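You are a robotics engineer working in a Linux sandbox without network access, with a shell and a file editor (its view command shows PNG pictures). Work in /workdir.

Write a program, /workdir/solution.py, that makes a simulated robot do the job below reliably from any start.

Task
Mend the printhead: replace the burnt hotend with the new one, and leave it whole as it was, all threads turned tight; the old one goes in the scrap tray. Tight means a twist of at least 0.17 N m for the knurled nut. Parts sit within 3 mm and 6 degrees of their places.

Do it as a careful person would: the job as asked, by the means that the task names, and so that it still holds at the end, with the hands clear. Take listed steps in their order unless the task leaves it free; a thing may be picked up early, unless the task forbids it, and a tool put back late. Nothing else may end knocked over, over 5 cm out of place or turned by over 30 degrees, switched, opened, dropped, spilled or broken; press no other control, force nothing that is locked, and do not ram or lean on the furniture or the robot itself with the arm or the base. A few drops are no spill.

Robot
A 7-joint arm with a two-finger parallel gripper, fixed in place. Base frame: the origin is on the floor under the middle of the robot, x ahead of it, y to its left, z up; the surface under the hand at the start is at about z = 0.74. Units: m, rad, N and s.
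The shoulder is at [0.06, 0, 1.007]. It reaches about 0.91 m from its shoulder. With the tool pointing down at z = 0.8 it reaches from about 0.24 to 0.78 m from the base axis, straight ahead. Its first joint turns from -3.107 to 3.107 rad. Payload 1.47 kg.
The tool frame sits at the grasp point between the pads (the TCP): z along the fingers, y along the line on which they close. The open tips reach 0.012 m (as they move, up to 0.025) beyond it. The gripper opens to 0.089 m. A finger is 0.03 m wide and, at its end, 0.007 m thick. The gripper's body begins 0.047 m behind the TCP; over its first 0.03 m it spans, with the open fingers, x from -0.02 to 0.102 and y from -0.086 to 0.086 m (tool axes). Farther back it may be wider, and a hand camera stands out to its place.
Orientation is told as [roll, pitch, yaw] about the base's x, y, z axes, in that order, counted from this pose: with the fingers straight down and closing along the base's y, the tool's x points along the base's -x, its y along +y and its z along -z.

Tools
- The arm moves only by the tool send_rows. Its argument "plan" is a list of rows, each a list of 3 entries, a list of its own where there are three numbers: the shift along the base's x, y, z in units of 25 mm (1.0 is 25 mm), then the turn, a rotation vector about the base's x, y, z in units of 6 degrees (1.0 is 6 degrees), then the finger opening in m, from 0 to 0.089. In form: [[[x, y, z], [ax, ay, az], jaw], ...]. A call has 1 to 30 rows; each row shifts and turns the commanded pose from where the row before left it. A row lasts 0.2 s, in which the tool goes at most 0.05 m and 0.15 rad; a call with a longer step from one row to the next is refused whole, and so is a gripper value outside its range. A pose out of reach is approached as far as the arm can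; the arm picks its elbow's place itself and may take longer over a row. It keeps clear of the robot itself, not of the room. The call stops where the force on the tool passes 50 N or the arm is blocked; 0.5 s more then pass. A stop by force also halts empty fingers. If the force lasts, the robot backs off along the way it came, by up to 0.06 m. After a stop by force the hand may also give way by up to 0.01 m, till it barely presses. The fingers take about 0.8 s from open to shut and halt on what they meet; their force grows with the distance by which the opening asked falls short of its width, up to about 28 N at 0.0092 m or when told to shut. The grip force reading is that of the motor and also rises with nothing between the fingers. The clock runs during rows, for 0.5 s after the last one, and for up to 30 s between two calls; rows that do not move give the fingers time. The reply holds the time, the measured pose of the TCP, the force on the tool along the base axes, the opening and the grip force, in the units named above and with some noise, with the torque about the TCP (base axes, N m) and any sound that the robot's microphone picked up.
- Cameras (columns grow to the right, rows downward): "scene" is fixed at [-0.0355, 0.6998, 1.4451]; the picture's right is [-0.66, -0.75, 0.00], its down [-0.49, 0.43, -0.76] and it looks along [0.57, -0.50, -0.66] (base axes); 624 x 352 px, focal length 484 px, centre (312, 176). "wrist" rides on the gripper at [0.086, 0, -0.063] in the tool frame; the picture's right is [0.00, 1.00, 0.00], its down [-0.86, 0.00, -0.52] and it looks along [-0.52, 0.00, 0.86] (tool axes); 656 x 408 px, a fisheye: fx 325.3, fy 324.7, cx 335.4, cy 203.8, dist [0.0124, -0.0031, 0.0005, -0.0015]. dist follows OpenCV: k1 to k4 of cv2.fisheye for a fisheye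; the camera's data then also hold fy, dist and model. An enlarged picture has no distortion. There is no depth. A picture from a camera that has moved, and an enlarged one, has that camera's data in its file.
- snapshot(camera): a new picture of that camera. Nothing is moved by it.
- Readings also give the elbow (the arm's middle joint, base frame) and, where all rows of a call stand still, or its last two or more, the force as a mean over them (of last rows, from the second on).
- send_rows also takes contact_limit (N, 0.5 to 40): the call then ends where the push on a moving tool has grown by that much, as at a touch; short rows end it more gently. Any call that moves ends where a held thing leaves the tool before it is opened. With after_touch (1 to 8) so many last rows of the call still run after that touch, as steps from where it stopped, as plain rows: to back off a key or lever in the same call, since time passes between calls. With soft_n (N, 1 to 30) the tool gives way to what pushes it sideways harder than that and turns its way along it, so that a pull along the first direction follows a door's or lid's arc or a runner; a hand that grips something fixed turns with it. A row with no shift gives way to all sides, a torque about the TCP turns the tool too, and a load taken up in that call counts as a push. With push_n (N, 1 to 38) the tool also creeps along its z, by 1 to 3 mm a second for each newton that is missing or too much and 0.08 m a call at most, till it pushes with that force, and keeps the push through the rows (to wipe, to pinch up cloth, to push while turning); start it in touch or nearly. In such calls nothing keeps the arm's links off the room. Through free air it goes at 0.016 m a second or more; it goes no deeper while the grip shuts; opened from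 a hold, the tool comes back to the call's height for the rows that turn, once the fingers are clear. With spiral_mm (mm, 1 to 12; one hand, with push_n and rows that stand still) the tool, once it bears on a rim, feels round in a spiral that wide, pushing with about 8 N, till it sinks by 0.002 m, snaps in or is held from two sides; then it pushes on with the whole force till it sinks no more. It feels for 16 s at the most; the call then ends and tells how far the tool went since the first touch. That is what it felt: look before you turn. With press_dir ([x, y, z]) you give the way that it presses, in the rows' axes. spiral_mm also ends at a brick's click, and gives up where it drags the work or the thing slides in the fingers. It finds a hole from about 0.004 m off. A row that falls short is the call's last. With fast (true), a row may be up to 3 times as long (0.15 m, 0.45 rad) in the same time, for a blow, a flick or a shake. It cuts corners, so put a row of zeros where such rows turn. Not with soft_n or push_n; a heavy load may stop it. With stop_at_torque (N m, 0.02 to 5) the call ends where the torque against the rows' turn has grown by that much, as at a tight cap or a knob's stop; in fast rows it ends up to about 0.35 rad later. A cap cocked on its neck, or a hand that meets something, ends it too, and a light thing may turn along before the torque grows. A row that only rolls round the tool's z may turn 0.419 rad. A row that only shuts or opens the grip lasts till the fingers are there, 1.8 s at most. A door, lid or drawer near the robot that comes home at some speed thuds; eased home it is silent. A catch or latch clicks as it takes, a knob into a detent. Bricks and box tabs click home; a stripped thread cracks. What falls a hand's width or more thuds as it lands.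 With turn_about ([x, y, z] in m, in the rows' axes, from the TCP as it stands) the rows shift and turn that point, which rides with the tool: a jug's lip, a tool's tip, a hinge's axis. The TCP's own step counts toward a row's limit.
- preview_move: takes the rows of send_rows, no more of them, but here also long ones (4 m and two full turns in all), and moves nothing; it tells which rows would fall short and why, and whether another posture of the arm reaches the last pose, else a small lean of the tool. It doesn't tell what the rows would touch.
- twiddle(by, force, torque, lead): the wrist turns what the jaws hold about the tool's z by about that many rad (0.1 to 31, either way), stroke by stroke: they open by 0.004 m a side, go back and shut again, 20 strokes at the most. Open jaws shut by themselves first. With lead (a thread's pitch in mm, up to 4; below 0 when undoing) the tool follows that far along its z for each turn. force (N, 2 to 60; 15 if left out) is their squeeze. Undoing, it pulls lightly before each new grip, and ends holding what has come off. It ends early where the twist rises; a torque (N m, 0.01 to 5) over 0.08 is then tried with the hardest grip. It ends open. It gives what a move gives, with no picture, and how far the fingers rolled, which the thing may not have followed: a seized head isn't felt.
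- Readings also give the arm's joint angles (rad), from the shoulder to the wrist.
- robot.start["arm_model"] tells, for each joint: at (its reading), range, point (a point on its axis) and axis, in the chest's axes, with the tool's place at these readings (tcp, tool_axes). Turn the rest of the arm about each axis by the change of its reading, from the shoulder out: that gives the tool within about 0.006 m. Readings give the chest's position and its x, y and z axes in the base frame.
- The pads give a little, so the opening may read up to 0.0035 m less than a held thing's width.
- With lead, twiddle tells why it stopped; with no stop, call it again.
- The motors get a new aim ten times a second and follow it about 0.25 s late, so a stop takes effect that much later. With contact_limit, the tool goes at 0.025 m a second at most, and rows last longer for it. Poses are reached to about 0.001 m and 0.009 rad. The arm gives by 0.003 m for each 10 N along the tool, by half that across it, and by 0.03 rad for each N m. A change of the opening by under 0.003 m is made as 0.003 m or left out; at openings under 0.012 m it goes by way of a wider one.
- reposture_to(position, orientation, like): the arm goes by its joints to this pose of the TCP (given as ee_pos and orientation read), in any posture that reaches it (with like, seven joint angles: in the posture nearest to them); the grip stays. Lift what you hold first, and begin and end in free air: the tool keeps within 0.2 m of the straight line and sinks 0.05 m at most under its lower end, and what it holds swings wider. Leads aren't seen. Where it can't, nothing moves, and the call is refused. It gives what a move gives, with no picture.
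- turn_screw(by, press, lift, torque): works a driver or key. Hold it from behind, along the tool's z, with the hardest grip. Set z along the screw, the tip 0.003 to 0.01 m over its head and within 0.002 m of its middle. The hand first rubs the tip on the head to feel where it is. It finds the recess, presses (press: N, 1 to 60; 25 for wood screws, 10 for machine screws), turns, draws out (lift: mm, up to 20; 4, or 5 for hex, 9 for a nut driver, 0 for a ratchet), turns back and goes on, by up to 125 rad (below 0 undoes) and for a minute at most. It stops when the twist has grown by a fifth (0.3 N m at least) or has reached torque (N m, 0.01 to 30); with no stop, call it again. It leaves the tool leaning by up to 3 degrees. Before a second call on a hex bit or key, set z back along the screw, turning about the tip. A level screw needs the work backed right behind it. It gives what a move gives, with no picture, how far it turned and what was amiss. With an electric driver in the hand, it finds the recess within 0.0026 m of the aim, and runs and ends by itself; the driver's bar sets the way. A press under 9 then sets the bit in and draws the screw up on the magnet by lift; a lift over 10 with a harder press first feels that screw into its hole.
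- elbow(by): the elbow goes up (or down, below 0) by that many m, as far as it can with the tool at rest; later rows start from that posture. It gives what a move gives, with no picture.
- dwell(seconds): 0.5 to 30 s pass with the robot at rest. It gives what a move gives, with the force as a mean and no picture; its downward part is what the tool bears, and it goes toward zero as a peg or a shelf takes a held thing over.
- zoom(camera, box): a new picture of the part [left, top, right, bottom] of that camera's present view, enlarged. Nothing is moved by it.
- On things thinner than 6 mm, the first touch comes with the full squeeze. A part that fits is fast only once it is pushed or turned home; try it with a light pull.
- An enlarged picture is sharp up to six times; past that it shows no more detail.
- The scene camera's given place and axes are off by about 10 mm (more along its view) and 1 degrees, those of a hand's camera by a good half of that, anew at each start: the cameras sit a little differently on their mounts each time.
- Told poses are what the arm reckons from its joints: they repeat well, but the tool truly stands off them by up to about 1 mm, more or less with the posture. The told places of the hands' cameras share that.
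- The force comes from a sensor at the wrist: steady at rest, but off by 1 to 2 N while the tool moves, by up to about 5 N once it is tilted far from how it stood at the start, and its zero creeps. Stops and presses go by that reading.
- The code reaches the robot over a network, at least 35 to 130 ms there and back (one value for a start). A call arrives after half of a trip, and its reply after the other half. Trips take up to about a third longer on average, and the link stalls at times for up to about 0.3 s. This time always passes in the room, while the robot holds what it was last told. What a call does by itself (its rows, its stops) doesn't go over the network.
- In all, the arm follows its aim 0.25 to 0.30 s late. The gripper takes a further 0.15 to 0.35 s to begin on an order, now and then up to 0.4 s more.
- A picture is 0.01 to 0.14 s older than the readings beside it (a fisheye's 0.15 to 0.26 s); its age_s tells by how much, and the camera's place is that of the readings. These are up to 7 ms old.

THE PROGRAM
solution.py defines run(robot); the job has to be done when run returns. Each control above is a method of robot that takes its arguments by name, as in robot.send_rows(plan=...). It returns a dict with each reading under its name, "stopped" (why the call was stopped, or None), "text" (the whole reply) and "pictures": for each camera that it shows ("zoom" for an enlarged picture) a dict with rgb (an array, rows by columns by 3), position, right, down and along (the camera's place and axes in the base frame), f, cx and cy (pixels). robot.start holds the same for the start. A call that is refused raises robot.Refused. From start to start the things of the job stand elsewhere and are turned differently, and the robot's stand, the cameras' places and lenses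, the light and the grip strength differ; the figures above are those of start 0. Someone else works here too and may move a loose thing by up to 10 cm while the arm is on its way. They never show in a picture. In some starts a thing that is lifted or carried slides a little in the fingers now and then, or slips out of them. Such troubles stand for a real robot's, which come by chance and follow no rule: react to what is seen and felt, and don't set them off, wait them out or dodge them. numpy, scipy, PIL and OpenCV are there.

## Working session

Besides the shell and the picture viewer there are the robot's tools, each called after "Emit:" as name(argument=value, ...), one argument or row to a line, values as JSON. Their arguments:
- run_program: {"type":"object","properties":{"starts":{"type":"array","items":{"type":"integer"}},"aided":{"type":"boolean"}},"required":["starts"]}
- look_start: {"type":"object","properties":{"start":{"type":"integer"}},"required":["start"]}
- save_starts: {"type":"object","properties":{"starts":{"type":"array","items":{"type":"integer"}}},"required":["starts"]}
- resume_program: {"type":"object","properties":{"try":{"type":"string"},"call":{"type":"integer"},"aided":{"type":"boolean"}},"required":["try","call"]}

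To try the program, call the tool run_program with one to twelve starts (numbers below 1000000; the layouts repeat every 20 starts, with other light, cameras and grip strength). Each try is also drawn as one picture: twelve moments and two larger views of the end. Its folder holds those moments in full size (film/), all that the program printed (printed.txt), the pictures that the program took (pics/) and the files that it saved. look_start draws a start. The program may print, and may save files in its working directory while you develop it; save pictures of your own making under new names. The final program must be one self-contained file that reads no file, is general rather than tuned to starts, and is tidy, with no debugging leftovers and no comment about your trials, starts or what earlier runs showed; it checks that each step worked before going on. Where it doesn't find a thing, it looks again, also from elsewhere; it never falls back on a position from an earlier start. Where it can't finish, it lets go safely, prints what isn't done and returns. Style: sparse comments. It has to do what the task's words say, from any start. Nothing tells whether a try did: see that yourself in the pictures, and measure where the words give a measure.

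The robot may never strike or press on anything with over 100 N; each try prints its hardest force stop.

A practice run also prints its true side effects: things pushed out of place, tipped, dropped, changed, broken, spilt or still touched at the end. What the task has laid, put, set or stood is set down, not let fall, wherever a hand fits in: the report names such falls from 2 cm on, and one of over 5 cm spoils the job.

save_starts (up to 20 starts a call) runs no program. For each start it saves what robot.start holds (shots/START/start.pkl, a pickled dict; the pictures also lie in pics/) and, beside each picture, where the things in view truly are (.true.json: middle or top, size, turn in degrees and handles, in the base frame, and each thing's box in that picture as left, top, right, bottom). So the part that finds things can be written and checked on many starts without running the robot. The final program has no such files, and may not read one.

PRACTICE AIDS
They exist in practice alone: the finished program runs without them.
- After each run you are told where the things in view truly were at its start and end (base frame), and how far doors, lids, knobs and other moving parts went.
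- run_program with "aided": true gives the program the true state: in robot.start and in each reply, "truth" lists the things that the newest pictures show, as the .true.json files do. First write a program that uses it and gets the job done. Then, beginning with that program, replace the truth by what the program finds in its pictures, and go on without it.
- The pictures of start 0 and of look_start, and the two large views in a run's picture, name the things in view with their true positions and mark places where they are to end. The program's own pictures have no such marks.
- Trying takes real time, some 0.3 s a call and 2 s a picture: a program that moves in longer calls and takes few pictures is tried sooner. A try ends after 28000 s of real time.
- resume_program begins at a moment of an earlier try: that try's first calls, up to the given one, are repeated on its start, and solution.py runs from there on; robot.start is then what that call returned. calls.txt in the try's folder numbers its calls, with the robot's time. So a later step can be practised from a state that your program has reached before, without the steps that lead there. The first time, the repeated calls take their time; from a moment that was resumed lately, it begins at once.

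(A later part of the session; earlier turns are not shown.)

Emit:
run_program(
  starts=[1,2,3,4,5,6,8,9,11,13,14,17],
  aided=true,
)

```text
start 1: the program ran to its end; ended at 68 s after 54 calls; force stops 0; side effects: none; picture: runs/007_start1/film.png
truly, at the start (base frame, m): new hotend middle [0.426, 0.347, 0.751], turned -118.0 degrees; purple clamp middle [0.315, 0.484, 0.774], turned -45.0 degrees; black fan middle [0.315, 0.484, 0.793], turned -45.0 degrees; grey fan cover middle [0.315, 0.484, 0.798], turned -45.0 degrees; knurled nut middle [0.291, 0.508, 0.813], turned -45.0 degrees; knurled nut middle [0.338, 0.461, 0.813], turned -45.0 degrees; burnt hotend middle [0.309, 0.479, 0.769], turned -45.0 degrees; scrap tray top [0.201, 0.624, 0.744], turned -18.0 degrees
truly, at the end (base frame, m): new hotend middle [0.196, 0.428, 0.751], turned -91.0 degrees; purple clamp middle [0.315, 0.484, 0.774], turned -45.0 degrees; black fan middle [0.315, 0.484, 0.793], turned -45.0 degrees; grey fan cover middle [0.315, 0.484, 0.798], turned -45.0 degrees; knurled nut middle [0.291, 0.508, 0.813], turned -45.0 degrees; knurled nut middle [0.338, 0.461, 0.813], turned -45.0 degrees; burnt hotend middle [0.309, 0.479, 0.769], turned -45.0 degrees; scrap tray top [0.201, 0.624, 0.744], turned -18.0 degrees; scrap tray middle [0.201, 0.624, 0.753], turned -18.0 degrees; leaflet middle [0.471, 0.66, 0.873], turned -46.0 degrees
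[1.155, -0.026, -0.017, 1.89, 0.0, 1.276, -1.218] -1.5703981633974484
start ([0.426, 0.347, 0.751], -118.0, 0) [0.2304, 0.5119, 1.0007] 0.089 14.6
above ([0.426, 0.347, 0.751], -118.0, 0) [0.4199, 0.3502, 0.8304] 0.0365 18.3
gripped ([0.426, 0.346, 0.751], -118.0, 2) [0.4198, 0.3499, 0.7737] 0.0221 22.6
lifted ([0.426, 0.346, 0.838], -118.0, 2) [0.4199, 0.3497, 0.8609] 0.0221 24.2
carried ([0.227, 0.398, 0.838], -28.0, 2) [0.2232, 0.392, 0.8606] 0.0221 27.3
go t30.8 [0.2234,0.3913,0.7739] [0.0,-0.002,-2.06] [-0.2,0.3,0.3] [-0.06,-0.02,0.0] 0.0221 27.5 ['stopped in row 10: the force on the tool changed by as much ']
put ([0.23, 0.396, 0.751], -28.0, 20) [0.2231, 0.3918, 0.8994] 0.0358 33.3
above ([0.23, 0.396, 0.751], -28.0, 20) [0.2262, 0.3894, 0.8294] 0.0358 35.5
gripped ([0.23, 0.396, 0.751], -28.0, 20) [0.2263, 0.3892, 0.7725] 0.0221 39.8
lifted ([0.23, 0.396, 0.838], -28.0, 20) [0.2263, 0.3889, 0.8597] 0.0221 41.4
carried ([0.29, 0.328, 0.838], 24.0, 20) [0.2932, 0.3215, 0.8596] 0.0221 43.5
go t47.4 [0.2937,0.3215,0.7726] [-0.004,0.0,-1.153] [-0.1,0.5,0.3] [-0.08,-0.01,-0.01] 0.0221 27.5 ['stopped in row 11: the force on the tool changed by as much ']
put ([0.29, 0.328, 0.751], 24.0, 19) [0.2937, 0.321, 0.8997] 0.0358 50.1
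above ([0.29, 0.328, 0.751], 24.0, 19) [0.2927, 0.3205, 0.8303] 0.0358 52.3
gripped ([0.29, 0.328, 0.751], 24.0, 19) [0.2928, 0.3205, 0.7733] 0.0221 56.7
lifted ([0.289, 0.328, 0.838], 24.0, 19) [0.2925, 0.32, 0.8597] 0.0221 58.3
carried ([0.196, 0.428, 0.838], -91.0, 19) [0.1871, 0.4282, 0.86] 0.0221 62.1
go t65.6 [0.1869,0.4279,0.7733] [0.004,0.001,3.131] [-0.2,0.4,0.0] [-0.05,-0.02,-0.01] 0.0221 28.3 ['stopped in row 10: the force on the tool changed by as much ']
put ([0.196, 0.428, 0.751], -91.0, 19) [0.1879, 0.427, 0.8993] 0.0358 68.2

start 2: the program ran to its end; ended at 71 s after 54 calls; force stops 0; side effects: none; picture: runs/007_start2/film.png
truly, at the start (base frame, m): new hotend middle [0.365, 0.189, 0.751], turned -139.0 degrees; purple clamp middle [0.465, 0.22, 0.774], turned -90.0 degrees; black fan middle [0.465, 0.22, 0.793], turned -90.0 degrees; grey fan cover middle [0.465, 0.22, 0.798], turned -90.0 degrees; knurled nut middle [0.465, 0.253, 0.813], turned -90.0 degrees; knurled nut middle [0.465, 0.187, 0.813], turned -90.0 degrees; burnt hotend middle [0.458, 0.22, 0.769], turned -90.0 degrees; scrap tray top [0.412, 0.419, 0.744], turned -115.0 degrees; scrap tray middle [0.412, 0.419, 0.753], turned -115.0 degrees
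truly, at the end (base frame, m): new hotend middle [0.341, 0.262, 0.751], turned -136.0 degrees; purple clamp middle [0.465, 0.22, 0.774], turned -90.0 degrees; black fan middle [0.465, 0.22, 0.793], turned -90.0 degrees; grey fan cover middle [0.465, 0.22, 0.798], turned -90.0 degrees; knurled nut middle [0.465, 0.253, 0.813], turned -90.0 degrees; knurled nut middle [0.465, 0.187, 0.813], turned -90.0 degrees; burnt hotend middle [0.458, 0.22, 0.769], turned -90.0 degrees; scrap tray top [0.412, 0.419, 0.744], turned -115.0 degrees; scrap tray middle [0.412, 0.419, 0.753], turned -115.0 degrees; leaflet middle [0.69, 0.23, 0.873], turned -87.0 degrees
[0.557, -0.288, 0.038, 2.154, 0.007, 1.279, -0.979] -1.571
start ([0.365, 0.189, 0.751], -139.0, 0) [0.4251, 0.2988, 1.0006] 0.0887 16.5
above ([0.365, 0.189, 0.751], -139.0, 0) [0.3604, 0.193, 0.8297] 0.0355 19.9
gripped ([0.364, 0.189, 0.751], -139.0, 1) [0.3603, 0.1931, 0.7732] 0.0219 24.3
lifted ([0.364, 0.189, 0.838], -139.0, 1) [0.3603, 0.193, 0.8607] 0.0219 26.0
carried ([0.341, 0.22, 0.839], -73.0, 1) [0.3352, 0.2186, 0.8609] 0.0219 28.4
go t32.1 [0.3355,0.2186,0.7734] [0.0,0.005,-2.841] [0.0,-0.2,0.4] [0.03,0.02,0.0] 0.0219 28.1 ['stopped in row 10: the force on the tool changed by as much ']
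put ([0.342, 0.217, 0.751], -73.0, 20) [0.3345, 0.2201, 0.8995] 0.0355 35.0
above ([0.342, 0.217, 0.751], -73.0, 20) [0.3341, 0.2143, 0.8296] 0.0355 37.5
gripped ([0.342, 0.217, 0.751], -73.0, 19) [0.3344, 0.2146, 0.773] 0.0219 42.0
lifted ([0.342, 0.217, 0.838], -73.0, 19) [0.334, 0.215, 0.8604] 0.0219 43.7
carried ([0.338, 0.128, 0.838], -22.0, 19) [0.3347, 0.1201, 0.8598] 0.0219 45.7
go t49.4 [0.3349,0.1206,0.7731] [0.002,-0.002,-1.939] [0.2,-0.2,0.2] [0.01,0.02,0.0] 0.0219 27.8 ['stopped in row 10: the force on the tool changed by as much ']
put ([0.338, 0.128, 0.751], -21.0, 19) [0.3349, 0.1193, 0.8997] 0.036 52.1
above ([0.338, 0.128, 0.751], -21.0, 19) [0.3346, 0.1198, 0.8298] 0.036 54.4
gripped ([0.338, 0.128, 0.751], -21.0, 18) [0.3349, 0.12, 0.7728] 0.0219 58.9
lifted ([0.338, 0.128, 0.838], -21.0, 18) [0.335, 0.1199, 0.8595] 0.0219 60.6
carried ([0.341, 0.263, 0.838], -136.0, 18) [0.3353, 0.2691, 0.8603] 0.0219 64.5
go t68.2 [0.3349,0.2687,0.7727] [0.002,0.005,2.341] [0.3,0.1,0.1] [0.0,0.03,0.0] 0.0219 28.1 ['stopped in row 10: the force on the tool changed by as much ']
put ([0.341, 0.262, 0.751], -136.0, 19) [0.3342, 0.27, 0.9002] 0.036 70.8

start 3: the program ran to its end; ended at 75 s after 54 calls; force stops 0; side effects: none; picture: runs/007_start3/film.png
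truly, at the start (base frame, m): new hotend middle [0.13, 0.449, 0.751], turned -119.0 degrees; purple clamp middle [0.173, 0.555, 0.774], turned -45.0 degrees; grey fan cover middle [0.173, 0.555, 0.798], turned -45.0 degrees; knurled nut middle [0.15, 0.578, 0.813], turned -45.0 degrees; knurled nut middle [0.196, 0.532, 0.813], turned -45.0 degrees; burnt hotend middle [0.168, 0.55, 0.769], turned -45.0 degrees; scrap tray top [-0.003, 0.741, 0.744], turned -31.0 degrees; leaflet middle [0.368, 0.624, 0.873], turned -51.0 degrees
truly, at the end (base frame, m): new hotend middle [0.038, 0.498, 0.751], turned 89.0 degrees; purple clamp middle [0.173, 0.555, 0.774], turned -45.0 degrees; black fan middle [0.173, 0.555, 0.793], turned -45.0 degrees; grey fan cover middle [0.173, 0.555, 0.798], turned -45.0 degrees; knurled nut middle [0.15, 0.578, 0.813], turned -45.0 degrees; knurled nut middle [0.196, 0.532, 0.813], turned -45.0 degrees; burnt hotend middle [0.168, 0.55, 0.769], turned -45.0 degrees; scrap tray top [-0.003, 0.741, 0.744], turned -31.0 degrees; scrap tray middle [-0.003, 0.741, 0.753], turned -31.0 degrees; leaflet middle [0.368, 0.624, 0.873], turned -51.0 degrees
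[1.37, 0.08, 0.093, 1.765, -0.009, 1.3, -0.89] -1.5723981633974482
start ([0.13, 0.449, 0.751], -119.0, 0) [0.0883, 0.5831, 1.0001] 0.0888 15.2
above ([0.13, 0.449, 0.751], -119.0, 0) [0.123, 0.4535, 0.829] 0.0356 22.8
gripped ([0.13, 0.45, 0.751], -119.0, 1) [0.1231, 0.454, 0.7721] 0.022 27.6
lifted ([0.13, 0.45, 0.838], -119.0, 1) [0.1232, 0.4538, 0.8591] 0.022 29.4
carried ([0.077, 0.456, 0.838], 152.0, 1) [0.0816, 0.4634, 0.8587] 0.022 32.4
go t36.1 [0.0818,0.4632,0.7723] [0.002,0.005,-2.051] [0.0,0.2,0.3] [-0.03,0.01,0.0] 0.022 28.3 ['stopped in row 10: the force on the tool changed by as much ']
put ([0.081, 0.454, 0.751], 152.0, 20) [0.0806, 0.4633, 0.9003] 0.0356 38.8
above ([0.081, 0.454, 0.751], 152.0, 20) [0.0843, 0.461, 0.8299] 0.0356 41.2
gripped ([0.08, 0.455, 0.751], 152.0, 20) [0.0842, 0.4614, 0.7725] 0.022 45.7
lifted ([0.081, 0.454, 0.838], 152.0, 20) [0.0845, 0.461, 0.8593] 0.022 47.4
carried ([0.154, 0.386, 0.838], -156.0, 20) [0.1517, 0.3926, 0.86] 0.022 49.5
go t53.2 [0.1513,0.3932,0.7724] [-0.001,0.0,-1.162] [0.2,0.3,-0.1] [-0.02,0.04,0.0] 0.022 28.2 ['stopped in row 10: the force on the tool changed by as much ']
put ([0.154, 0.386, 0.751], -156.0, 19) [0.1516, 0.3916, 0.901] 0.036 55.9
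above ([0.154, 0.386, 0.751], -156.0, 19) [0.1508, 0.3927, 0.83] 0.036 58.2
gripped ([0.154, 0.386, 0.751], -156.0, 19) [0.1511, 0.3928, 0.7731] 0.022 62.7
lifted ([0.153, 0.386, 0.838], -156.0, 19) [0.1507, 0.3931, 0.8603] 0.022 64.4
carried ([0.037, 0.499, 0.838], 89.0, 19) [0.0451, 0.4989, 0.8599] 0.022 68.3
go t72.0 [0.0457,0.4985,0.7732] [-0.002,0.0,3.131] [0.2,0.2,0.3] [0.0,0.04,0.0] 0.022 27.7 ['stopped in row 10: the force on the tool changed by as much ']
put ([0.038, 0.498, 0.751], 89.0, 19) [0.045, 0.498, 0.8997] 0.036 74.6

start 4: the program ran to its end; ended at 74 s after 54 calls; force stops 0; side effects: none; picture: runs/007_start4/film.png
truly, at the start (base frame, m): new hotend middle [0.235, 0.447, 0.751], turned 104.0 degrees; purple clamp middle [0.35, 0.52, 0.774], turned -45.0 degrees; black fan middle [0.35, 0.52, 0.793], turned -45.0 degrees; grey fan cover middle [0.35, 0.52, 0.798], turned -45.0 degrees; knurled nut middle [0.327, 0.543, 0.813], turned -45.0 degrees; knurled nut middle [0.373, 0.496, 0.813], turned -45.0 degrees; burnt hotend middle [0.345, 0.514, 0.769], turned -45.0 degrees; scrap tray top [0.209, 0.686, 0.744], turned -61.0 degrees
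truly, at the end (base frame, m): new hotend middle [0.216, 0.465, 0.751], turned 89.0 degrees; purple clamp middle [0.35, 0.52, 0.774], turned -45.0 degrees; black fan middle [0.35, 0.52, 0.793], turned -45.0 degrees; grey fan cover middle [0.35, 0.52, 0.798], turned -45.0 degrees; knurled nut middle [0.327, 0.543, 0.813], turned -45.0 degrees; knurled nut middle [0.373, 0.496, 0.813], turned -45.0 degrees; burnt hotend middle [0.345, 0.514, 0.769], turned -45.0 degrees; scrap tray top [0.209, 0.686, 0.744], turned -61.0 degrees; scrap tray middle [0.209, 0.686, 0.753], turned -61.0 degrees; leaflet middle [0.462, 0.701, 0.873], turned -45.0 degrees
[0.951, 0.138, 0.166, 1.693, -0.024, 1.311, -1.236] -1.5693981633974483
start ([0.235, 0.447, 0.751], 104.0, 0) [0.2649, 0.5478, 0.9999] 0.0887 15.0
above ([0.235, 0.447, 0.751], 104.0, 0) [0.2427, 0.4485, 0.8292] 0.036 18.9
gripped ([0.16, 0.493, 0.751], -138.0, 178) [0.2428, 0.4491, 0.7723] 0.0 23.4
lifted ([0.16, 0.493, 0.751], -138.0, 178) [0.2427, 0.4486, 0.86] 0.0 25.2
carried ([0.16, 0.493, 0.751], -138.0, 178) [0.2577, 0.4278, 0.8595] 0.0 27.2
put ([0.16, 0.493, 0.751], -138.0, 178) [0.2583, 0.4273, 0.8993] 0.036 35.5
above ([0.16, 0.493, 0.751], -138.0, 178) [0.155, 0.4988, 0.8297] 0.036 39.8
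gripped ([0.16, 0.493, 0.751], -138.0, 179) [0.1551, 0.4987, 0.7729] 0.022 44.4
lifted ([0.16, 0.493, 0.838], -138.0, 179) [0.1553, 0.4988, 0.8599] 0.022 46.2
carried ([0.333, 0.35, 0.838], -156.0, 178) [0.3292, 0.3568, 0.8593] 0.022 48.0
go t51.9 [0.3288,0.357,0.7728] [-0.002,0.002,-1.155] [0.2,0.3,0.3] [-0.01,0.02,0.0] 0.022 28.0 ['stopped in row 10: the force on the tool changed by as much ']
put ([0.335, 0.351, 0.751], -156.0, 160) [0.3296, 0.3577, 0.8998] 0.0355 54.9
above ([0.335, 0.351, 0.751], -156.0, 160) [0.3326, 0.3584, 0.8296] 0.0355 57.4
gripped ([0.335, 0.351, 0.751], -156.0, 160) [0.3318, 0.3584, 0.7735] 0.022 61.7
lifted ([0.335, 0.351, 0.837], -156.0, 160) [0.3319, 0.3583, 0.86] 0.022 63.5
carried ([0.215, 0.465, 0.837], 89.0, 160) [0.2228, 0.465, 0.86] 0.022 67.4
go t71.1 [0.2232,0.4644,0.7735] [0.003,-0.002,3.128] [-0.3,0.5,0.5] [-0.07,-0.06,0.0] 0.022 27.7 ['stopped in row 10: the force on the tool changed by as much ']
put ([0.216, 0.465, 0.751], 89.0, 161) [0.2233, 0.4632, 0.9002] 0.036 74.0

start 5: the program ran to its end; ended at 70 s after 54 calls; force stops 0; side effects: none; picture: runs/007_start5/film.png
truly, at the start (base frame, m): new hotend middle [0.044, 0.571, 0.751], turned -159.0 degrees; purple clamp middle [0.244, 0.484, 0.774], turned -45.0 degrees; black fan middle [0.244, 0.484, 0.793], turned -45.0 degrees; grey fan cover middle [0.244, 0.484, 0.798], turned -45.0 degrees; knurled nut middle [0.221, 0.508, 0.813], turned -45.0 degrees; knurled nut middle [0.267, 0.461, 0.813], turned -45.0 degrees; burnt hotend middle [0.239, 0.479, 0.769], turned -45.0 degrees; scrap tray top [0.099, 0.691, 0.744], turned -41.0 degrees; scrap tray middle [0.099, 0.691, 0.753], turned -41.0 degrees; leaflet middle [0.402, 0.639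, 0.873], turned -46.0 degrees
truly, at the end (base frame, m): new hotend middle [0.109, 0.432, 0.751], turned 90.0 degrees; purple clamp middle [0.244, 0.484, 0.774], turned -45.0 degrees; black fan middle [0.244, 0.484, 0.793], turned -45.0 degrees; grey fan cover middle [0.244, 0.484, 0.798], turned -45.0 degrees; knurled nut middle [0.221, 0.508, 0.813], turned -45.0 degrees; knurled nut middle [0.267, 0.461, 0.813], turned -45.0 degrees; burnt hotend middle [0.239, 0.479, 0.769], turned -45.0 degrees; scrap tray top [0.099, 0.691, 0.744], turned -41.0 degrees; scrap tray middle [0.099, 0.691, 0.753], turned -41.0 degrees; leaflet middle [0.402, 0.639, 0.873], turned -46.0 degrees
[1.194, -0.108, 0.084, 1.977, 0.007, 1.272, -1.08] -1.5713981633974483
start ([0.044, 0.571, 0.751], -159.0, 0) [0.1585, 0.5117, 1.0005] 0.0889 14.1
above ([0.044, 0.571, 0.751], -159.0, 0) [0.0415, 0.5789, 0.8298] 0.0361 20.4
gripped ([0.043, 0.571, 0.751], -159.0, 0) [0.0412, 0.5789, 0.7731] 0.022 24.7
lifted ([0.044, 0.571, 0.838], -159.0, 0) [0.0413, 0.5788, 0.8601] 0.022 26.4
carried ([0.147, 0.385, 0.838], 152.0, 0) [0.1516, 0.3928, 0.8597] 0.022 28.4
go t32.1 [0.1518,0.3925,0.7731] [-0.001,0.0,-2.052] [-0.3,-0.4,0.5] [0.07,-0.02,0.0] 0.022 27.9 ['stopped in row 11: the force on the tool changed by as much ']
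put ([0.151, 0.383, 0.751], 152.0, 20) [0.1524, 0.3917, 0.8996] 0.0357 34.9
above ([0.151, 0.383, 0.751], 152.0, 20) [0.1553, 0.3902, 0.8303] 0.0357 37.1
gripped ([0.151, 0.383, 0.751], 152.0, 19) [0.1546, 0.39, 0.7724] 0.022 41.5
lifted ([0.15, 0.383, 0.838], 152.0, 19) [0.1543, 0.3901, 0.8596] 0.022 43.2
carried ([0.225, 0.315, 0.838], -156.0, 19) [0.223, 0.322, 0.8597] 0.022 45.1
go t48.8 [0.2229,0.3218,0.7725] [0.0,0.0,-1.157] [0.4,-0.6,0.6] [0.06,0.03,0.02] 0.022 28.5 ['stopped in row 10: the force on the tool changed by as much ']
put ([0.225, 0.315, 0.751], -156.0, 19) [0.2228, 0.3213, 0.8993] 0.0357 51.5
above ([0.225, 0.315, 0.751], -156.0, 19) [0.2219, 0.322, 0.8296] 0.0357 53.8
gripped ([0.225, 0.314, 0.751], -156.0, 19) [0.2224, 0.3219, 0.7731] 0.022 57.9
lifted ([0.225, 0.314, 0.838], -156.0, 19) [0.222, 0.322, 0.8601] 0.022 59.6
carried ([0.108, 0.428, 0.838], 90.0, 19) [0.1162, 0.4281, 0.8599] 0.022 63.4
go t66.8 [0.1161,0.4281,0.7746] [0.002,0.005,3.128] [-0.4,-0.3,0.2] [0.04,-0.05,0.01] 0.022 28.0 ['stopped in row 9: the force on the tool changed by as much a']
put ([0.109, 0.432, 0.751], 90.0, 3) [0.1168, 0.4264, 0.8996] 0.0361 69.5

start 6: the program ran to its end; ended at 73 s after 54 calls; force stops 0; side effects: none; picture: runs/007_start6/film.png
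truly, at the start (base frame, m): new hotend middle [0.258, -0.226, 0.751], turned 62.0 degrees; purple clamp middle [0.414, -0.244, 0.774], turned -135.0 degrees; black fan middle [0.414, -0.244, 0.793], turned -135.0 degrees; grey fan cover middle [0.414, -0.244, 0.798], turned -135.0 degrees; knurled nut middle [0.437, -0.221, 0.813], turned -135.0 degrees; knurled nut middle [0.39, -0.267, 0.813], turned -135.0 degrees; burnt hotend middle [0.408, -0.239, 0.769], turned -135.0 degrees; scrap tray top [0.548, -0.045, 0.744], turned -135.0 degrees; leaflet middle [0.489, -0.45, 0.873], turned -142.0 degrees; scrap tray middle [0.548, -0.045, 0.753], turned -135.0 degrees
truly, at the end (base frame, m): new hotend middle [0.357, -0.108, 0.751], turned -1.0 degrees; purple clamp middle [0.414, -0.244, 0.774], turned -135.0 degrees; black fan middle [0.414, -0.244, 0.793], turned -135.0 degrees; grey fan cover middle [0.414, -0.244, 0.798], turned -135.0 degrees; knurled nut middle [0.437, -0.221, 0.813], turned -135.0 degrees; knurled nut middle [0.39, -0.267, 0.813], turned -135.0 degrees; burnt hotend middle [0.408, -0.239, 0.769], turned -135.0 degrees; scrap tray top [0.548, -0.045, 0.744], turned -135.0 degrees; scrap tray middle [0.548, -0.045, 0.753], turned -135.0 degrees; leaflet middle [0.489, -0.45, 0.873], turned -142.0 degrees
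[-0.538, -0.435, -0.021, 2.279, -0.009, 1.295, -1.337] -1.5746018366025516
start ([0.258, -0.226, 0.751], 62.0, 0) [0.4427, -0.1586, 1.0001] 0.0888 18.0
above ([0.258, -0.226, 0.751], 62.0, 0) [0.2655, -0.2292, 0.8305] 0.0364 23.2
gripped ([0.258, -0.226, 0.751], 62.0, 0) [0.2656, -0.2295, 0.7742] 0.0221 27.6
lifted ([0.258, -0.226, 0.838], 62.0, 0) [0.2657, -0.2298, 0.8615] 0.0221 29.3
carried ([0.316, -0.148, 0.838], 62.0, 0) [0.3227, -0.1513, 0.8607] 0.0221 30.6
go t34.2 [0.3228,-0.1516,0.7742] [0.002,-0.004,2.658] [-0.1,-0.3,0.1] [0.05,0.0,0.01] 0.0221 27.3 ['stopped in row 10: the force on the tool changed by as much ']
put ([0.317, -0.144, 0.751], 62.0, 19) [0.3217, -0.1525, 0.9004] 0.036 37.0
above ([0.317, -0.144, 0.751], 62.0, 19) [0.3234, -0.1478, 0.83] 0.036 39.4
gripped ([0.317, -0.145, 0.751], 62.0, 19) [0.3238, -0.1481, 0.7729] 0.0221 43.8
lifted ([0.317, -0.144, 0.838], 62.0, 19) [0.3237, -0.1476, 0.8602] 0.0221 45.5
carried ([0.244, -0.226, 0.838], 114.0, 19) [0.2509, -0.2231, 0.8596] 0.0221 47.5
go t51.1 [0.251,-0.2233,0.773] [-0.003,0.002,-2.725] [0.2,-0.7,-0.5] [0.07,0.06,0.0] 0.0221 28.0 ['stopped in row 10: the force on the tool changed by as much ']
put ([0.244, -0.226, 0.751], 114.0, 19) [0.2507, -0.2224, 0.9003] 0.036 54.0
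above ([0.244, -0.226, 0.751], 114.0, 19) [0.2514, -0.2227, 0.8298] 0.036 56.4
gripped ([0.244, -0.226, 0.751], 114.0, 18) [0.252, -0.2225, 0.7731] 0.0221 60.6
lifted ([0.243, -0.225, 0.838], 114.0, 18) [0.2511, -0.2218, 0.8602] 0.0221 62.3
carried ([0.357, -0.108, 0.838], -1.0, 19) [0.3572, -0.1168, 0.8601] 0.0221 66.2
go t69.8 [0.357,-0.1168,0.7729] [0.003,-0.002,1.551] [0.5,-0.3,-0.2] [0.01,0.06,0.0] 0.0221 27.9 ['stopped in row 10: the force on the tool changed by as much ']
put ([0.357, -0.108, 0.751], -1.0, 19) [0.3567, -0.1167, 0.8998] 0.036 72.9

start 8: the program ran to its end; ended at 86 s after 61 calls; force stops 0; side effects: none; picture: runs/007_start8/film.png
truly, at the start (base frame, m): new hotend middle [0.464, 0.051, 0.751], turned 70.0 degrees; purple clamp middle [0.465, 0.27, 0.774], turned -90.0 degrees; black fan middle [0.465, 0.27, 0.793], turned -90.0 degrees; grey fan cover middle [0.465, 0.27, 0.798], turned -90.0 degrees; knurled nut middle [0.465, 0.303, 0.813], turned -90.0 degrees; knurled nut middle [0.465, 0.237, 0.813], turned -90.0 degrees; burnt hotend middle [0.458, 0.27, 0.769], turned -90.0 degrees; scrap tray top [0.457, 0.416, 0.744], turned -55.0 degrees; scrap tray middle [0.457, 0.416, 0.753], turned -55.0 degrees
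truly, at the end (base frame, m): new hotend middle [0.34, 0.314, 0.751], turned -136.0 degrees; purple clamp middle [0.465, 0.27, 0.774], turned -90.0 degrees; black fan middle [0.465, 0.27, 0.793], turned -90.0 degrees; grey fan cover middle [0.465, 0.27, 0.798], turned -90.0 degrees; knurled nut middle [0.465, 0.303, 0.813], turned -90.0 degrees; knurled nut middle [0.465, 0.237, 0.813], turned -90.0 degrees; burnt hotend middle [0.458, 0.27, 0.769], turned -90.0 degrees; scrap tray top [0.457, 0.416, 0.744], turned -55.0 degrees; scrap tray middle [0.457, 0.416, 0.753], turned -55.0 degrees; leaflet middle [0.682, 0.301, 0.873], turned -92.0 degrees
[0.719, -0.187, -0.024, 2.059, -0.005, 1.271, -0.874] -1.571
start ([0.464, 0.051, 0.751], 70.0, 0) [0.4247, 0.3505, 1.0004] 0.0888 15.2
above ([0.464, 0.051, 0.751], 70.0, 0) [0.4721, 0.0474, 0.8284] 0.0356 24.9
gripped ([0.464, 0.051, 0.751], 70.0, 0) [0.4717, 0.0471, 0.7713] 0.022 29.5
lifted ([0.464, 0.051, 0.839], 70.0, 1) [0.4726, 0.0474, 0.8594] 0.022 31.3
carried ([0.345, 0.273, 0.838], -73.0, 0) [0.3363, 0.2693, 0.8585] 0.022 36.1
go t40.0 [0.3365,0.2692,0.7715] [0.0,0.004,-2.841] [0.5,0.5,0.2] [-0.04,0.07,0.0] 0.022 27.7 ['stopped in row 10: the force on the tool changed by as much ']
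put ([0.345, 0.276, 0.751], -73.0, 19) [0.3343, 0.2702, 0.8999] 0.0356 42.7
above ([0.345, 0.276, 0.751], -73.0, 19) [0.3372, 0.2741, 0.8293] 0.0356 45.2
gripped ([0.344, 0.277, 0.751], -73.0, 19) [0.3368, 0.2738, 0.7724] 0.022 49.7
lifted ([0.344, 0.277, 0.838], -73.0, 19) [0.3365, 0.2742, 0.8593] 0.022 51.5
carried ([0.339, 0.178, 0.838], -21.0, 19) [0.3351, 0.17, 0.859] 0.022 53.6
go t57.5 [0.3351,0.171,0.7723] [0.0,0.0,-1.944] [0.3,-0.1,0.0] [0.02,0.04,0.0] 0.022 27.6 ['stopped in row 11: the force on the tool changed by as much ']
put ([0.339, 0.179, 0.751], -21.0, 19) [0.3345, 0.1686, 0.8999] 0.036 60.2
above ([0.346, 0.236, 0.751], -9.0, 4) [0.3356, 0.1704, 0.8301] 0.036 62.7
above ([0.345, 0.257, 0.751], -8.0, 8) [0.3446, 0.2276, 0.8299] 0.036 65.6
above ([0.345, 0.257, 0.751], -8.0, 8) [0.3445, 0.2482, 0.8297] 0.036 68.4
gripped ([0.345, 0.257, 0.751], -8.0, 9) [0.3436, 0.2481, 0.7729] 0.0216 73.0
lifted ([0.346, 0.257, 0.838], -8.0, 9) [0.344, 0.2481, 0.86] 0.0216 74.8
carried ([0.34, 0.314, 0.838], -136.0, 8) [0.3341, 0.3186, 0.8603] 0.0216 79.0
go t82.9 [0.3349,0.319,0.7729] [0.002,0.0,2.344] [0.5,0.3,0.5] [-0.05,0.08,0.0] 0.0216 28.4 ['stopped in row 10: the force on the tool changed by as much ']
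put ([0.34, 0.314, 0.751], -136.0, 7) [0.3344, 0.3199, 0.9006] 0.0356 85.7

start 9: the program ran to its end; ended at 73 s after 54 calls; force stops 0; side effects: none; picture: runs/007_start9/film.png
truly, at the start (base frame, m): new hotend middle [0.396, -0.003, 0.751], turned -103.0 degrees; purple clamp middle [0.465, 0.12, 0.774], turned -90.0 degrees; black fan middle [0.465, 0.12, 0.793], turned -90.0 degrees; grey fan cover middle [0.465, 0.12, 0.798], turned -90.0 degrees; knurled nut middle [0.465, 0.153, 0.813], turned -90.0 degrees; knurled nut middle [0.465, 0.087, 0.813], turned -90.0 degrees; burnt hotend middle [0.458, 0.12, 0.769], turned -90.0 degrees; scrap tray top [0.45, 0.291, 0.744], turned -109.0 degrees; leaflet middle [0.687, 0.13, 0.873], turned -93.0 degrees
truly, at the end (base frame, m): new hotend middle [0.321, 0.006, 0.751], turned -49.0 degrees; purple clamp middle [0.465, 0.12, 0.774], turned -90.0 degrees; black fan middle [0.465, 0.12, 0.793], turned -90.0 degrees; grey fan cover middle [0.465, 0.12, 0.798], turned -90.0 degrees; knurled nut middle [0.465, 0.153, 0.813], turned -90.0 degrees; knurled nut middle [0.465, 0.087, 0.813], turned -90.0 degrees; burnt hotend middle [0.458, 0.12, 0.769], turned -90.0 degrees; scrap tray top [0.45, 0.291, 0.744], turned -109.0 degrees; scrap tray middle [0.45, 0.291, 0.753], turned -109.0 degrees; leaflet middle [0.687, 0.13, 0.873], turned -93.0 degrees
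[0.372, -0.447, -0.014, 2.29, -0.007, 1.302, -1.208] -1.574
start ([0.396, -0.003, 0.751], -103.0, 0) [0.424, 0.1998, 1.0007] 0.0888 17.5
above ([0.396, -0.003, 0.751], -103.0, 0) [0.3886, -0.0012, 0.8304] 0.036 21.8
gripped ([0.396, -0.004, 0.751], -103.0, 0) [0.3884, -0.002, 0.7732] 0.0221 26.0
lifted ([0.397, -0.003, 0.838], -103.0, 0) [0.3894, -0.0014, 0.8604] 0.0221 27.7
carried ([0.343, 0.122, 0.838], -73.0, 0) [0.3357, 0.1198, 0.8598] 0.0221 29.4
go t33.3 [0.3355,0.1195,0.7733] [0.007,0.0,-2.836] [-0.3,0.2,0.9] [-0.05,-0.02,0.01] 0.0221 28.0 ['stopped in row 10: the force on the tool changed by as much ']
put ([0.344, 0.118, 0.751], -73.0, 19) [0.3357, 0.1199, 0.9007] 0.0355 35.9
above ([0.344, 0.118, 0.751], -73.0, 19) [0.3361, 0.1156, 0.8297] 0.0355 38.2
gripped ([0.344, 0.118, 0.751], -73.0, 18) [0.3367, 0.1155, 0.7729] 0.0221 42.7
lifted ([0.344, 0.118, 0.838], -73.0, 18) [0.3362, 0.1159, 0.8599] 0.0221 44.4
carried ([0.338, 0.028, 0.838], -21.0, 18) [0.3355, 0.0198, 0.8598] 0.0221 46.5
go t50.1 [0.3349,0.0193,0.7725] [-0.003,0.004,-1.944] [0.5,0.1,-0.1] [-0.01,0.06,0.01] 0.0221 27.7 ['stopped in row 9: the force on the tool changed by as much a']
put ([0.338, 0.027, 0.751], -21.0, 19) [0.3351, 0.0213, 0.9] 0.036 52.7
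above ([0.338, 0.027, 0.751], -21.0, 19) [0.335, 0.0198, 0.8305] 0.036 55.2
gripped ([0.337, 0.027, 0.751], -21.0, 20) [0.3354, 0.0204, 0.7733] 0.0221 59.6
go t61.1 [0.3348,0.02,0.8537] [0.0,0.0,-1.934] [0.0,0.7,-0.1] [-0.09,0.01,0.0] 0.0 22.6 ['stopped in row 5: the held thing left the tool; the commande']
lifted ([0.32, 0.005, 0.752], -49.0, 5) [0.3348, 0.02, 0.8537] 0.0 61.1
carried ([0.321, 0.006, 0.751], -49.0, 2) [0.3349, 0.1707, 0.8608] 0.0 64.9
put ([0.321, 0.006, 0.751], -49.0, 2) [0.3344, 0.1706, 0.9007] 0.036 72.6

start 11: the program ran to its end; ended at 74 s after 54 calls; force stops 0; side effects: none; picture: runs/007_start11/film.png
truly, at the start (base frame, m): new hotend middle [0.195, 0.355, 0.751], turned 51.0 degrees; purple clamp middle [0.208, 0.52, 0.774], turned -45.0 degrees; black fan middle [0.208, 0.52, 0.793], turned -45.0 degrees; grey fan cover middle [0.208, 0.52, 0.798], turned -45.0 degrees; knurled nut middle [0.185, 0.543, 0.813], turned -45.0 degrees; knurled nut middle [0.232, 0.496, 0.813], turned -45.0 degrees; burnt hotend middle [0.203, 0.514, 0.769], turned -45.0 degrees; scrap tray top [0.135, 0.762, 0.744], turned -26.0 degrees; leaflet middle [0.381, 0.574, 0.873], turned -39.0 degrees
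truly, at the end (base frame, m): new hotend middle [0.09, 0.464, 0.751], turned -91.0 degrees; purple clamp middle [0.208, 0.52, 0.774], turned -45.0 degrees; black fan middle [0.208, 0.52, 0.793], turned -45.0 degrees; grey fan cover middle [0.208, 0.52, 0.798], turned -45.0 degrees; knurled nut middle [0.185, 0.543, 0.813], turned -45.0 degrees; knurled nut middle [0.232, 0.496, 0.813], turned -45.0 degrees; burnt hotend middle [0.203, 0.514, 0.769], turned -45.0 degrees; scrap tray top [0.135, 0.762, 0.744], turned -26.0 degrees; leaflet middle [0.381, 0.574, 0.873], turned -39.0 degrees; scrap tray middle [0.135, 0.762, 0.753], turned -26.0 degrees
[1.014, -0.023, 0.358, 1.881, 0.009, 1.283, -0.986] -1.5703981633974484
start ([0.195, 0.355, 0.751], 51.0, 0) [0.1235, 0.5478, 0.9996] 0.0888 15.1
above ([0.195, 0.355, 0.751], 51.0, 0) [0.2012, 0.3503, 0.8297] 0.036 22.2
gripped ([0.195, 0.355, 0.751], 51.0, 0) [0.2007, 0.3508, 0.773] 0.022 26.6
lifted ([0.195, 0.355, 0.838], 51.0, 0) [0.2009, 0.3509, 0.8602] 0.022 28.3
carried ([0.119, 0.436, 0.837], -28.0, 0) [0.1163, 0.4294, 0.8594] 0.022 31.2
go t34.8 [0.1162,0.4289,0.7731] [0.002,0.0,-2.056] [-0.1,0.0,0.0] [-0.04,-0.01,0.01] 0.022 28.3 ['stopped in row 10: the force on the tool changed by as much ']
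put ([0.116, 0.437, 0.751], -28.0, 20) [0.1161, 0.4278, 0.8997] 0.0356 37.6
above ([0.116, 0.437, 0.751], -28.0, 20) [0.1118, 0.4301, 0.829] 0.0356 39.9
gripped ([0.116, 0.437, 0.751], -28.0, 20) [0.1129, 0.4301, 0.773] 0.022 44.3
lifted ([0.116, 0.437, 0.838], -28.0, 20) [0.1123, 0.4301, 0.8598] 0.022 46.0
carried ([0.184, 0.364, 0.838], 24.0, 20) [0.1872, 0.3571, 0.8596] 0.022 48.0
go t51.8 [0.1864,0.3574,0.7726] [0.002,0.0,-1.155] [-0.1,0.0,0.2] [0.01,-0.03,-0.01] 0.022 27.8 ['stopped in row 11: the force on the tool changed by as much ']
put ([0.183, 0.364, 0.751], 24.0, 19) [0.1868, 0.3565, 0.8997] 0.036 54.6
above ([0.183, 0.364, 0.751], 24.0, 19) [0.1868, 0.356, 0.8296] 0.036 56.9
gripped ([0.183, 0.364, 0.751], 24.0, 19) [0.1866, 0.3564, 0.7731] 0.022 61.3
lifted ([0.183, 0.364, 0.838], 24.0, 19) [0.1868, 0.3563, 0.8601] 0.022 63.0
carried ([0.089, 0.464, 0.838], -91.0, 19) [0.0807, 0.4638, 0.8605] 0.022 66.8
go t70.7 [0.081,0.464,0.7733] [0.0,-0.002,3.129] [-0.1,0.2,0.0] [-0.06,-0.05,0.0] 0.022 27.9 ['stopped in row 11: the force on the tool changed by as much ']
put ([0.09, 0.464, 0.751], -91.0, 19) [0.0806, 0.4629, 0.8999] 0.036 73.5

start 13: the program ran to its end; ended at 78 s after 54 calls; force stops 0; side effects: none; picture: runs/007_start13/film.png
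truly, at the start (base frame, m): new hotend middle [0.573, 0.2, 0.751], turned 42.0 degrees; purple clamp middle [0.565, 0.07, 0.774], turned -90.0 degrees; black fan middle [0.565, 0.07, 0.793], turned -90.0 degrees; grey fan cover middle [0.565, 0.07, 0.798], turned -90.0 degrees; knurled nut middle [0.565, 0.103, 0.813], turned -90.0 degrees; knurled nut middle [0.565, 0.037, 0.813], turned -90.0 degrees; burnt hotend middle [0.558, 0.07, 0.769], turned -90.0 degrees; scrap tray top [0.58, 0.319, 0.744], turned -74.0 degrees; scrap tray middle [0.58, 0.319, 0.753], turned -74.0 degrees; orange filament spool middle [0.495, 0.6, 0.816], turned -85.0 degrees
truly, at the end (base frame, m): new hotend middle [0.439, 0.114, 0.751], turned -136.0 degrees; purple clamp middle [0.565, 0.07, 0.774], turned -90.0 degrees; black fan middle [0.565, 0.07, 0.793], turned -90.0 degrees; grey fan cover middle [0.565, 0.07, 0.798], turned -90.0 degrees; knurled nut middle [0.565, 0.103, 0.813], turned -90.0 degrees; knurled nut middle [0.565, 0.037, 0.813], turned -90.0 degrees; burnt hotend middle [0.558, 0.07, 0.769], turned -90.0 degrees; scrap tray top [0.58, 0.319, 0.744], turned -74.0 degrees; scrap tray middle [0.58, 0.319, 0.753], turned -74.0 degrees; leaflet middle [0.789, 0.119, 0.873], turned -93.0 degrees
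[0.187, -0.162, -0.023, 2.037, -0.003, 1.267, -1.407] -1.571
start ([0.573, 0.2, 0.751], 42.0, 0) [0.5243, 0.151, 1.0009] 0.0888 14.7
above ([0.573, 0.2, 0.751], 42.0, 0) [0.5782, 0.1956, 0.8293] 0.0355 22.9
gripped ([0.574, 0.201, 0.751], 42.0, 5) [0.579, 0.1957, 0.7724] 0.0216 27.3
lifted ([0.574, 0.202, 0.839], 42.0, 5) [0.5792, 0.1962, 0.86] 0.0216 29.2
carried ([0.442, 0.074, 0.838], -73.0, 5) [0.4349, 0.0711, 0.8594] 0.0216 33.1
go t37.0 [0.435,0.071,0.7724] [0.0,0.002,-2.84] [0.1,0.5,0.0] [-0.06,0.02,0.0] 0.0216 28.6 ['stopped in row 10: the force on the tool changed by as much ']
put ([0.442, 0.073, 0.751], -73.0, 7) [0.4353, 0.0708, 0.8992] 0.0355 40.6
above ([0.442, 0.073, 0.751], -73.0, 7) [0.4348, 0.0703, 0.8297] 0.0355 43.9
gripped ([0.442, 0.073, 0.751], -73.0, 8) [0.4339, 0.0704, 0.7722] 0.0221 48.3
lifted ([0.442, 0.073, 0.838], -73.0, 8) [0.4338, 0.0702, 0.8597] 0.0221 50.1
carried ([0.438, -0.022, 0.839], -21.0, 8) [0.4351, -0.0305, 0.8597] 0.0221 52.1
go t56.1 [0.4356,-0.0306,0.7723] [0.002,-0.004,-1.946] [-0.2,0.2,0.2] [-0.01,-0.02,0.0] 0.0216 27.5 ['stopped in row 11: the force on the tool changed by as much ']
put ([0.439, -0.022, 0.751], -21.0, 7) [0.434, -0.03, 0.8999] 0.0355 59.0
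above ([0.439, -0.022, 0.751], -21.0, 7) [0.435, -0.0295, 0.83] 0.0355 61.4
gripped ([0.439, -0.022, 0.751], -21.0, 7) [0.4357, -0.0298, 0.7729] 0.0216 65.9
lifted ([0.438, -0.022, 0.838], -21.0, 7) [0.4358, -0.0291, 0.86] 0.0216 67.7
carried ([0.439, 0.114, 0.838], -135.0, 7) [0.4333, 0.1196, 0.8599] 0.0216 71.5
go t75.2 [0.4339,0.1197,0.7729] [0.0,0.002,2.34] [0.4,0.3,0.2] [-0.04,0.03,0.0] 0.0216 28.2 ['stopped in row 10: the force on the tool changed by as much ']
put ([0.439, 0.114, 0.751], -136.0, 7) [0.4347, 0.1195, 0.9008] 0.0355 77.9

start 14: the program ran to its end; ended at 74 s after 54 calls; force stops 0; side effects: none; picture: runs/007_start14/film.png
truly, at the start (base frame, m): new hotend middle [0.374, 0.16, 0.751], turned -177.0 degrees; purple clamp middle [0.465, 0.27, 0.774], turned -90.0 degrees; black fan middle [0.465, 0.27, 0.793], turned -90.0 degrees; grey fan cover middle [0.465, 0.27, 0.798], turned -90.0 degrees; knurled nut middle [0.465, 0.303, 0.813], turned -90.0 degrees; knurled nut middle [0.465, 0.237, 0.813], turned -90.0 degrees; burnt hotend middle [0.458, 0.27, 0.769], turned -90.0 degrees; scrap tray top [0.409, 0.51, 0.744], turned -98.0 degrees; leaflet middle [0.672, 0.211, 0.873], turned -89.0 degrees
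truly, at the end (base frame, m): new hotend middle [0.33, 0.326, 0.751], turned 45.0 degrees; purple clamp middle [0.465, 0.27, 0.774], turned -90.0 degrees; black fan middle [0.465, 0.27, 0.793], turned -90.0 degrees; grey fan cover middle [0.465, 0.27, 0.798], turned -90.0 degrees; knurled nut middle [0.465, 0.303, 0.813], turned -90.0 degrees; knurled nut middle [0.465, 0.237, 0.813], turned -90.0 degrees; burnt hotend middle [0.458, 0.27, 0.769], turned -90.0 degrees; scrap tray top [0.409, 0.51, 0.744], turned -98.0 degrees; scrap tray middle [0.409, 0.51, 0.753], turned -98.0 degrees; leaflet middle [0.672, 0.211, 0.873], turned -89.0 degrees
[0.689, -0.187, 0.003, 2.061, 0.0, 1.269, -0.876] -1.573
start ([0.374, 0.16, 0.751], -177.0, 0) [0.4245, 0.3501, 1.0007] 0.0889 15.5
above ([0.374, 0.16, 0.751], -177.0, 0) [0.3722, 0.1668, 0.8306] 0.0356 22.8
gripped ([0.373, 0.16, 0.751], -177.0, 3) [0.3728, 0.1671, 0.7738] 0.0221 27.2
lifted ([0.372, 0.16, 0.838], -177.0, 3) [0.3721, 0.1667, 0.8605] 0.0221 28.9
carried ([0.327, 0.267, 0.837], 108.0, 3) [0.3341, 0.2694, 0.86] 0.0221 31.8
go t35.5 [0.3344,0.2695,0.7737] [0.0,0.002,-2.834] [0.1,0.0,0.4] [-0.01,0.01,0.0] 0.0221 27.8 ['stopped in row 10: the force on the tool changed by as much ']
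put ([0.327, 0.266, 0.751], 108.0, 3) [0.3344, 0.27, 0.9] 0.0359 38.2
above ([0.327, 0.266, 0.751], 108.0, 3) [0.3341, 0.2686, 0.83] 0.0359 40.5
gripped ([0.328, 0.266, 0.751], 108.0, 2) [0.3347, 0.268, 0.7732] 0.0221 45.0
lifted ([0.327, 0.266, 0.838], 108.0, 2) [0.3341, 0.268, 0.86] 0.0221 46.7
carried ([0.332, 0.163, 0.838], 158.0, 2) [0.3349, 0.1698, 0.8599] 0.0221 48.7
go t52.4 [0.3351,0.1694,0.7731] [0.005,-0.002,-1.95] [-0.1,0.1,0.3] [0.0,-0.03,0.0] 0.0221 28.1 ['stopped in row 10: the force on the tool changed by as much ']
put ([0.336, 0.162, 0.751], 158.0, 20) [0.3348, 0.1696, 0.9005] 0.0356 55.0
above ([0.336, 0.162, 0.751], 158.0, 20) [0.3391, 0.1694, 0.8304] 0.0356 57.5
gripped ([0.335, 0.162, 0.751], 159.0, 20) [0.3388, 0.1695, 0.7728] 0.0221 61.8
lifted ([0.335, 0.161, 0.838], 159.0, 20) [0.3387, 0.1694, 0.8597] 0.0221 63.5
carried ([0.329, 0.327, 0.838], 45.0, 20) [0.3355, 0.3203, 0.8598] 0.0221 67.6
go t71.4 [0.336,0.3202,0.7727] [-0.007,0.0,2.351] [-0.2,-0.1,0.0] [0.02,-0.03,0.0] 0.0221 28.0 ['stopped in row 10: the force on the tool changed by as much ']
put ([0.33, 0.326, 0.751], 45.0, 19) [0.3341, 0.3195, 0.9007] 0.0359 74.2

start 17: the program ran to its end; ended at 69 s after 54 calls; force stops 0; side effects: none; picture: runs/007_start17/film.png
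truly, at the start (base frame, m): new hotend middle [0.397, 0.086, 0.751], turned -123.0 degrees; purple clamp middle [0.515, 0.12, 0.774], turned -90.0 degrees; black fan middle [0.515, 0.12, 0.793], turned -90.0 degrees; grey fan cover middle [0.515, 0.12, 0.798], turned -90.0 degrees; knurled nut middle [0.515, 0.153, 0.813], turned -90.0 degrees; knurled nut middle [0.515, 0.087, 0.813], turned -90.0 degrees; burnt hotend middle [0.508, 0.12, 0.769], turned -90.0 degrees; scrap tray top [0.582, 0.378, 0.744], turned -103.0 degrees; scrap tray middle [0.582, 0.378, 0.753], turned -103.0 degrees
truly, at the end (base frame, m): new hotend middle [0.392, 0.163, 0.751], turned -136.0 degrees; purple clamp middle [0.515, 0.12, 0.774], turned -90.0 degrees; black fan middle [0.515, 0.12, 0.793], turned -90.0 degrees; grey fan cover middle [0.515, 0.12, 0.798], turned -90.0 degrees; knurled nut middle [0.515, 0.153, 0.813], turned -90.0 degrees; knurled nut middle [0.515, 0.087, 0.813], turned -90.0 degrees; burnt hotend middle [0.508, 0.12, 0.769], turned -90.0 degrees; scrap tray top [0.582, 0.378, 0.744], turned -103.0 degrees; scrap tray middle [0.582, 0.378, 0.753], turned -103.0 degrees; leaflet middle [0.701, 0.0, 0.873], turned -78.0 degrees
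[0.344, -0.286, -0.031, 2.155, -0.005, 1.272, -1.258] -1.569
start ([0.397, 0.086, 0.751], -123.0, 0) [0.4744, 0.1997, 1.0004] 0.0888 14.8
above ([0.397, 0.086, 0.751], -123.0, 0) [0.3898, 0.0901, 0.83] 0.0361 18.6
gripped ([0.397, 0.086, 0.751], -123.0, 2) [0.39, 0.0897, 0.7733] 0.0221 22.8
lifted ([0.396, 0.086, 0.838], -123.0, 2) [0.3898, 0.09, 0.8604] 0.0221 24.5
carried ([0.392, 0.122, 0.838], -73.0, 1) [0.384, 0.12, 0.8599] 0.0221 26.5
go t30.3 [0.385,0.12,0.7731] [0.005,-0.005,-2.847] [-0.1,0.0,0.4] [-0.01,0.01,0.0] 0.0221 27.4 ['stopped in row 11: the force on the tool changed by as much ']
put ([0.394, 0.119, 0.751], -73.0, 20) [0.3845, 0.1195, 0.9003] 0.0361 33.2
above ([0.394, 0.119, 0.751], -73.0, 20) [0.386, 0.1163, 0.83] 0.0361 35.5
gripped ([0.394, 0.119, 0.751], -73.0, 20) [0.3859, 0.1163, 0.7727] 0.0221 40.0
lifted ([0.394, 0.119, 0.839], -73.0, 20) [0.3857, 0.1166, 0.8604] 0.0221 41.8
carried ([0.387, 0.028, 0.838], -21.0, 20) [0.3841, 0.0198, 0.86] 0.0221 43.9
go t47.5 [0.3845,0.0201,0.7731] [-0.002,0.0,-1.936] [0.3,0.1,0.1] [-0.02,0.03,0.0] 0.0221 28.0 ['stopped in row 9: the force on the tool changed by as much a']
put ([0.387, 0.028, 0.751], -21.0, 19) [0.3842, 0.0199, 0.9001] 0.0361 50.1
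above ([0.387, 0.028, 0.751], -21.0, 19) [0.3835, 0.0203, 0.8302] 0.0361 52.4
gripped ([0.386, 0.029, 0.751], -21.0, 18) [0.3838, 0.0204, 0.7729] 0.0221 56.9
lifted ([0.387, 0.028, 0.838], -21.0, 18) [0.384, 0.0203, 0.8597] 0.0221 58.6
carried ([0.391, 0.163, 0.838], -136.0, 18) [0.3853, 0.1691, 0.86] 0.0221 62.4
go t66.3 [0.386,0.1694,0.7729] [0.002,0.002,2.342] [0.2,0.5,0.3] [-0.07,0.01,0.0] 0.0221 28.2 ['stopped in row 10: the force on the tool changed by as much ']
put ([0.392, 0.163, 0.751], -136.0, 19) [0.3837, 0.1699, 0.9001] 0.0361 69.1
```

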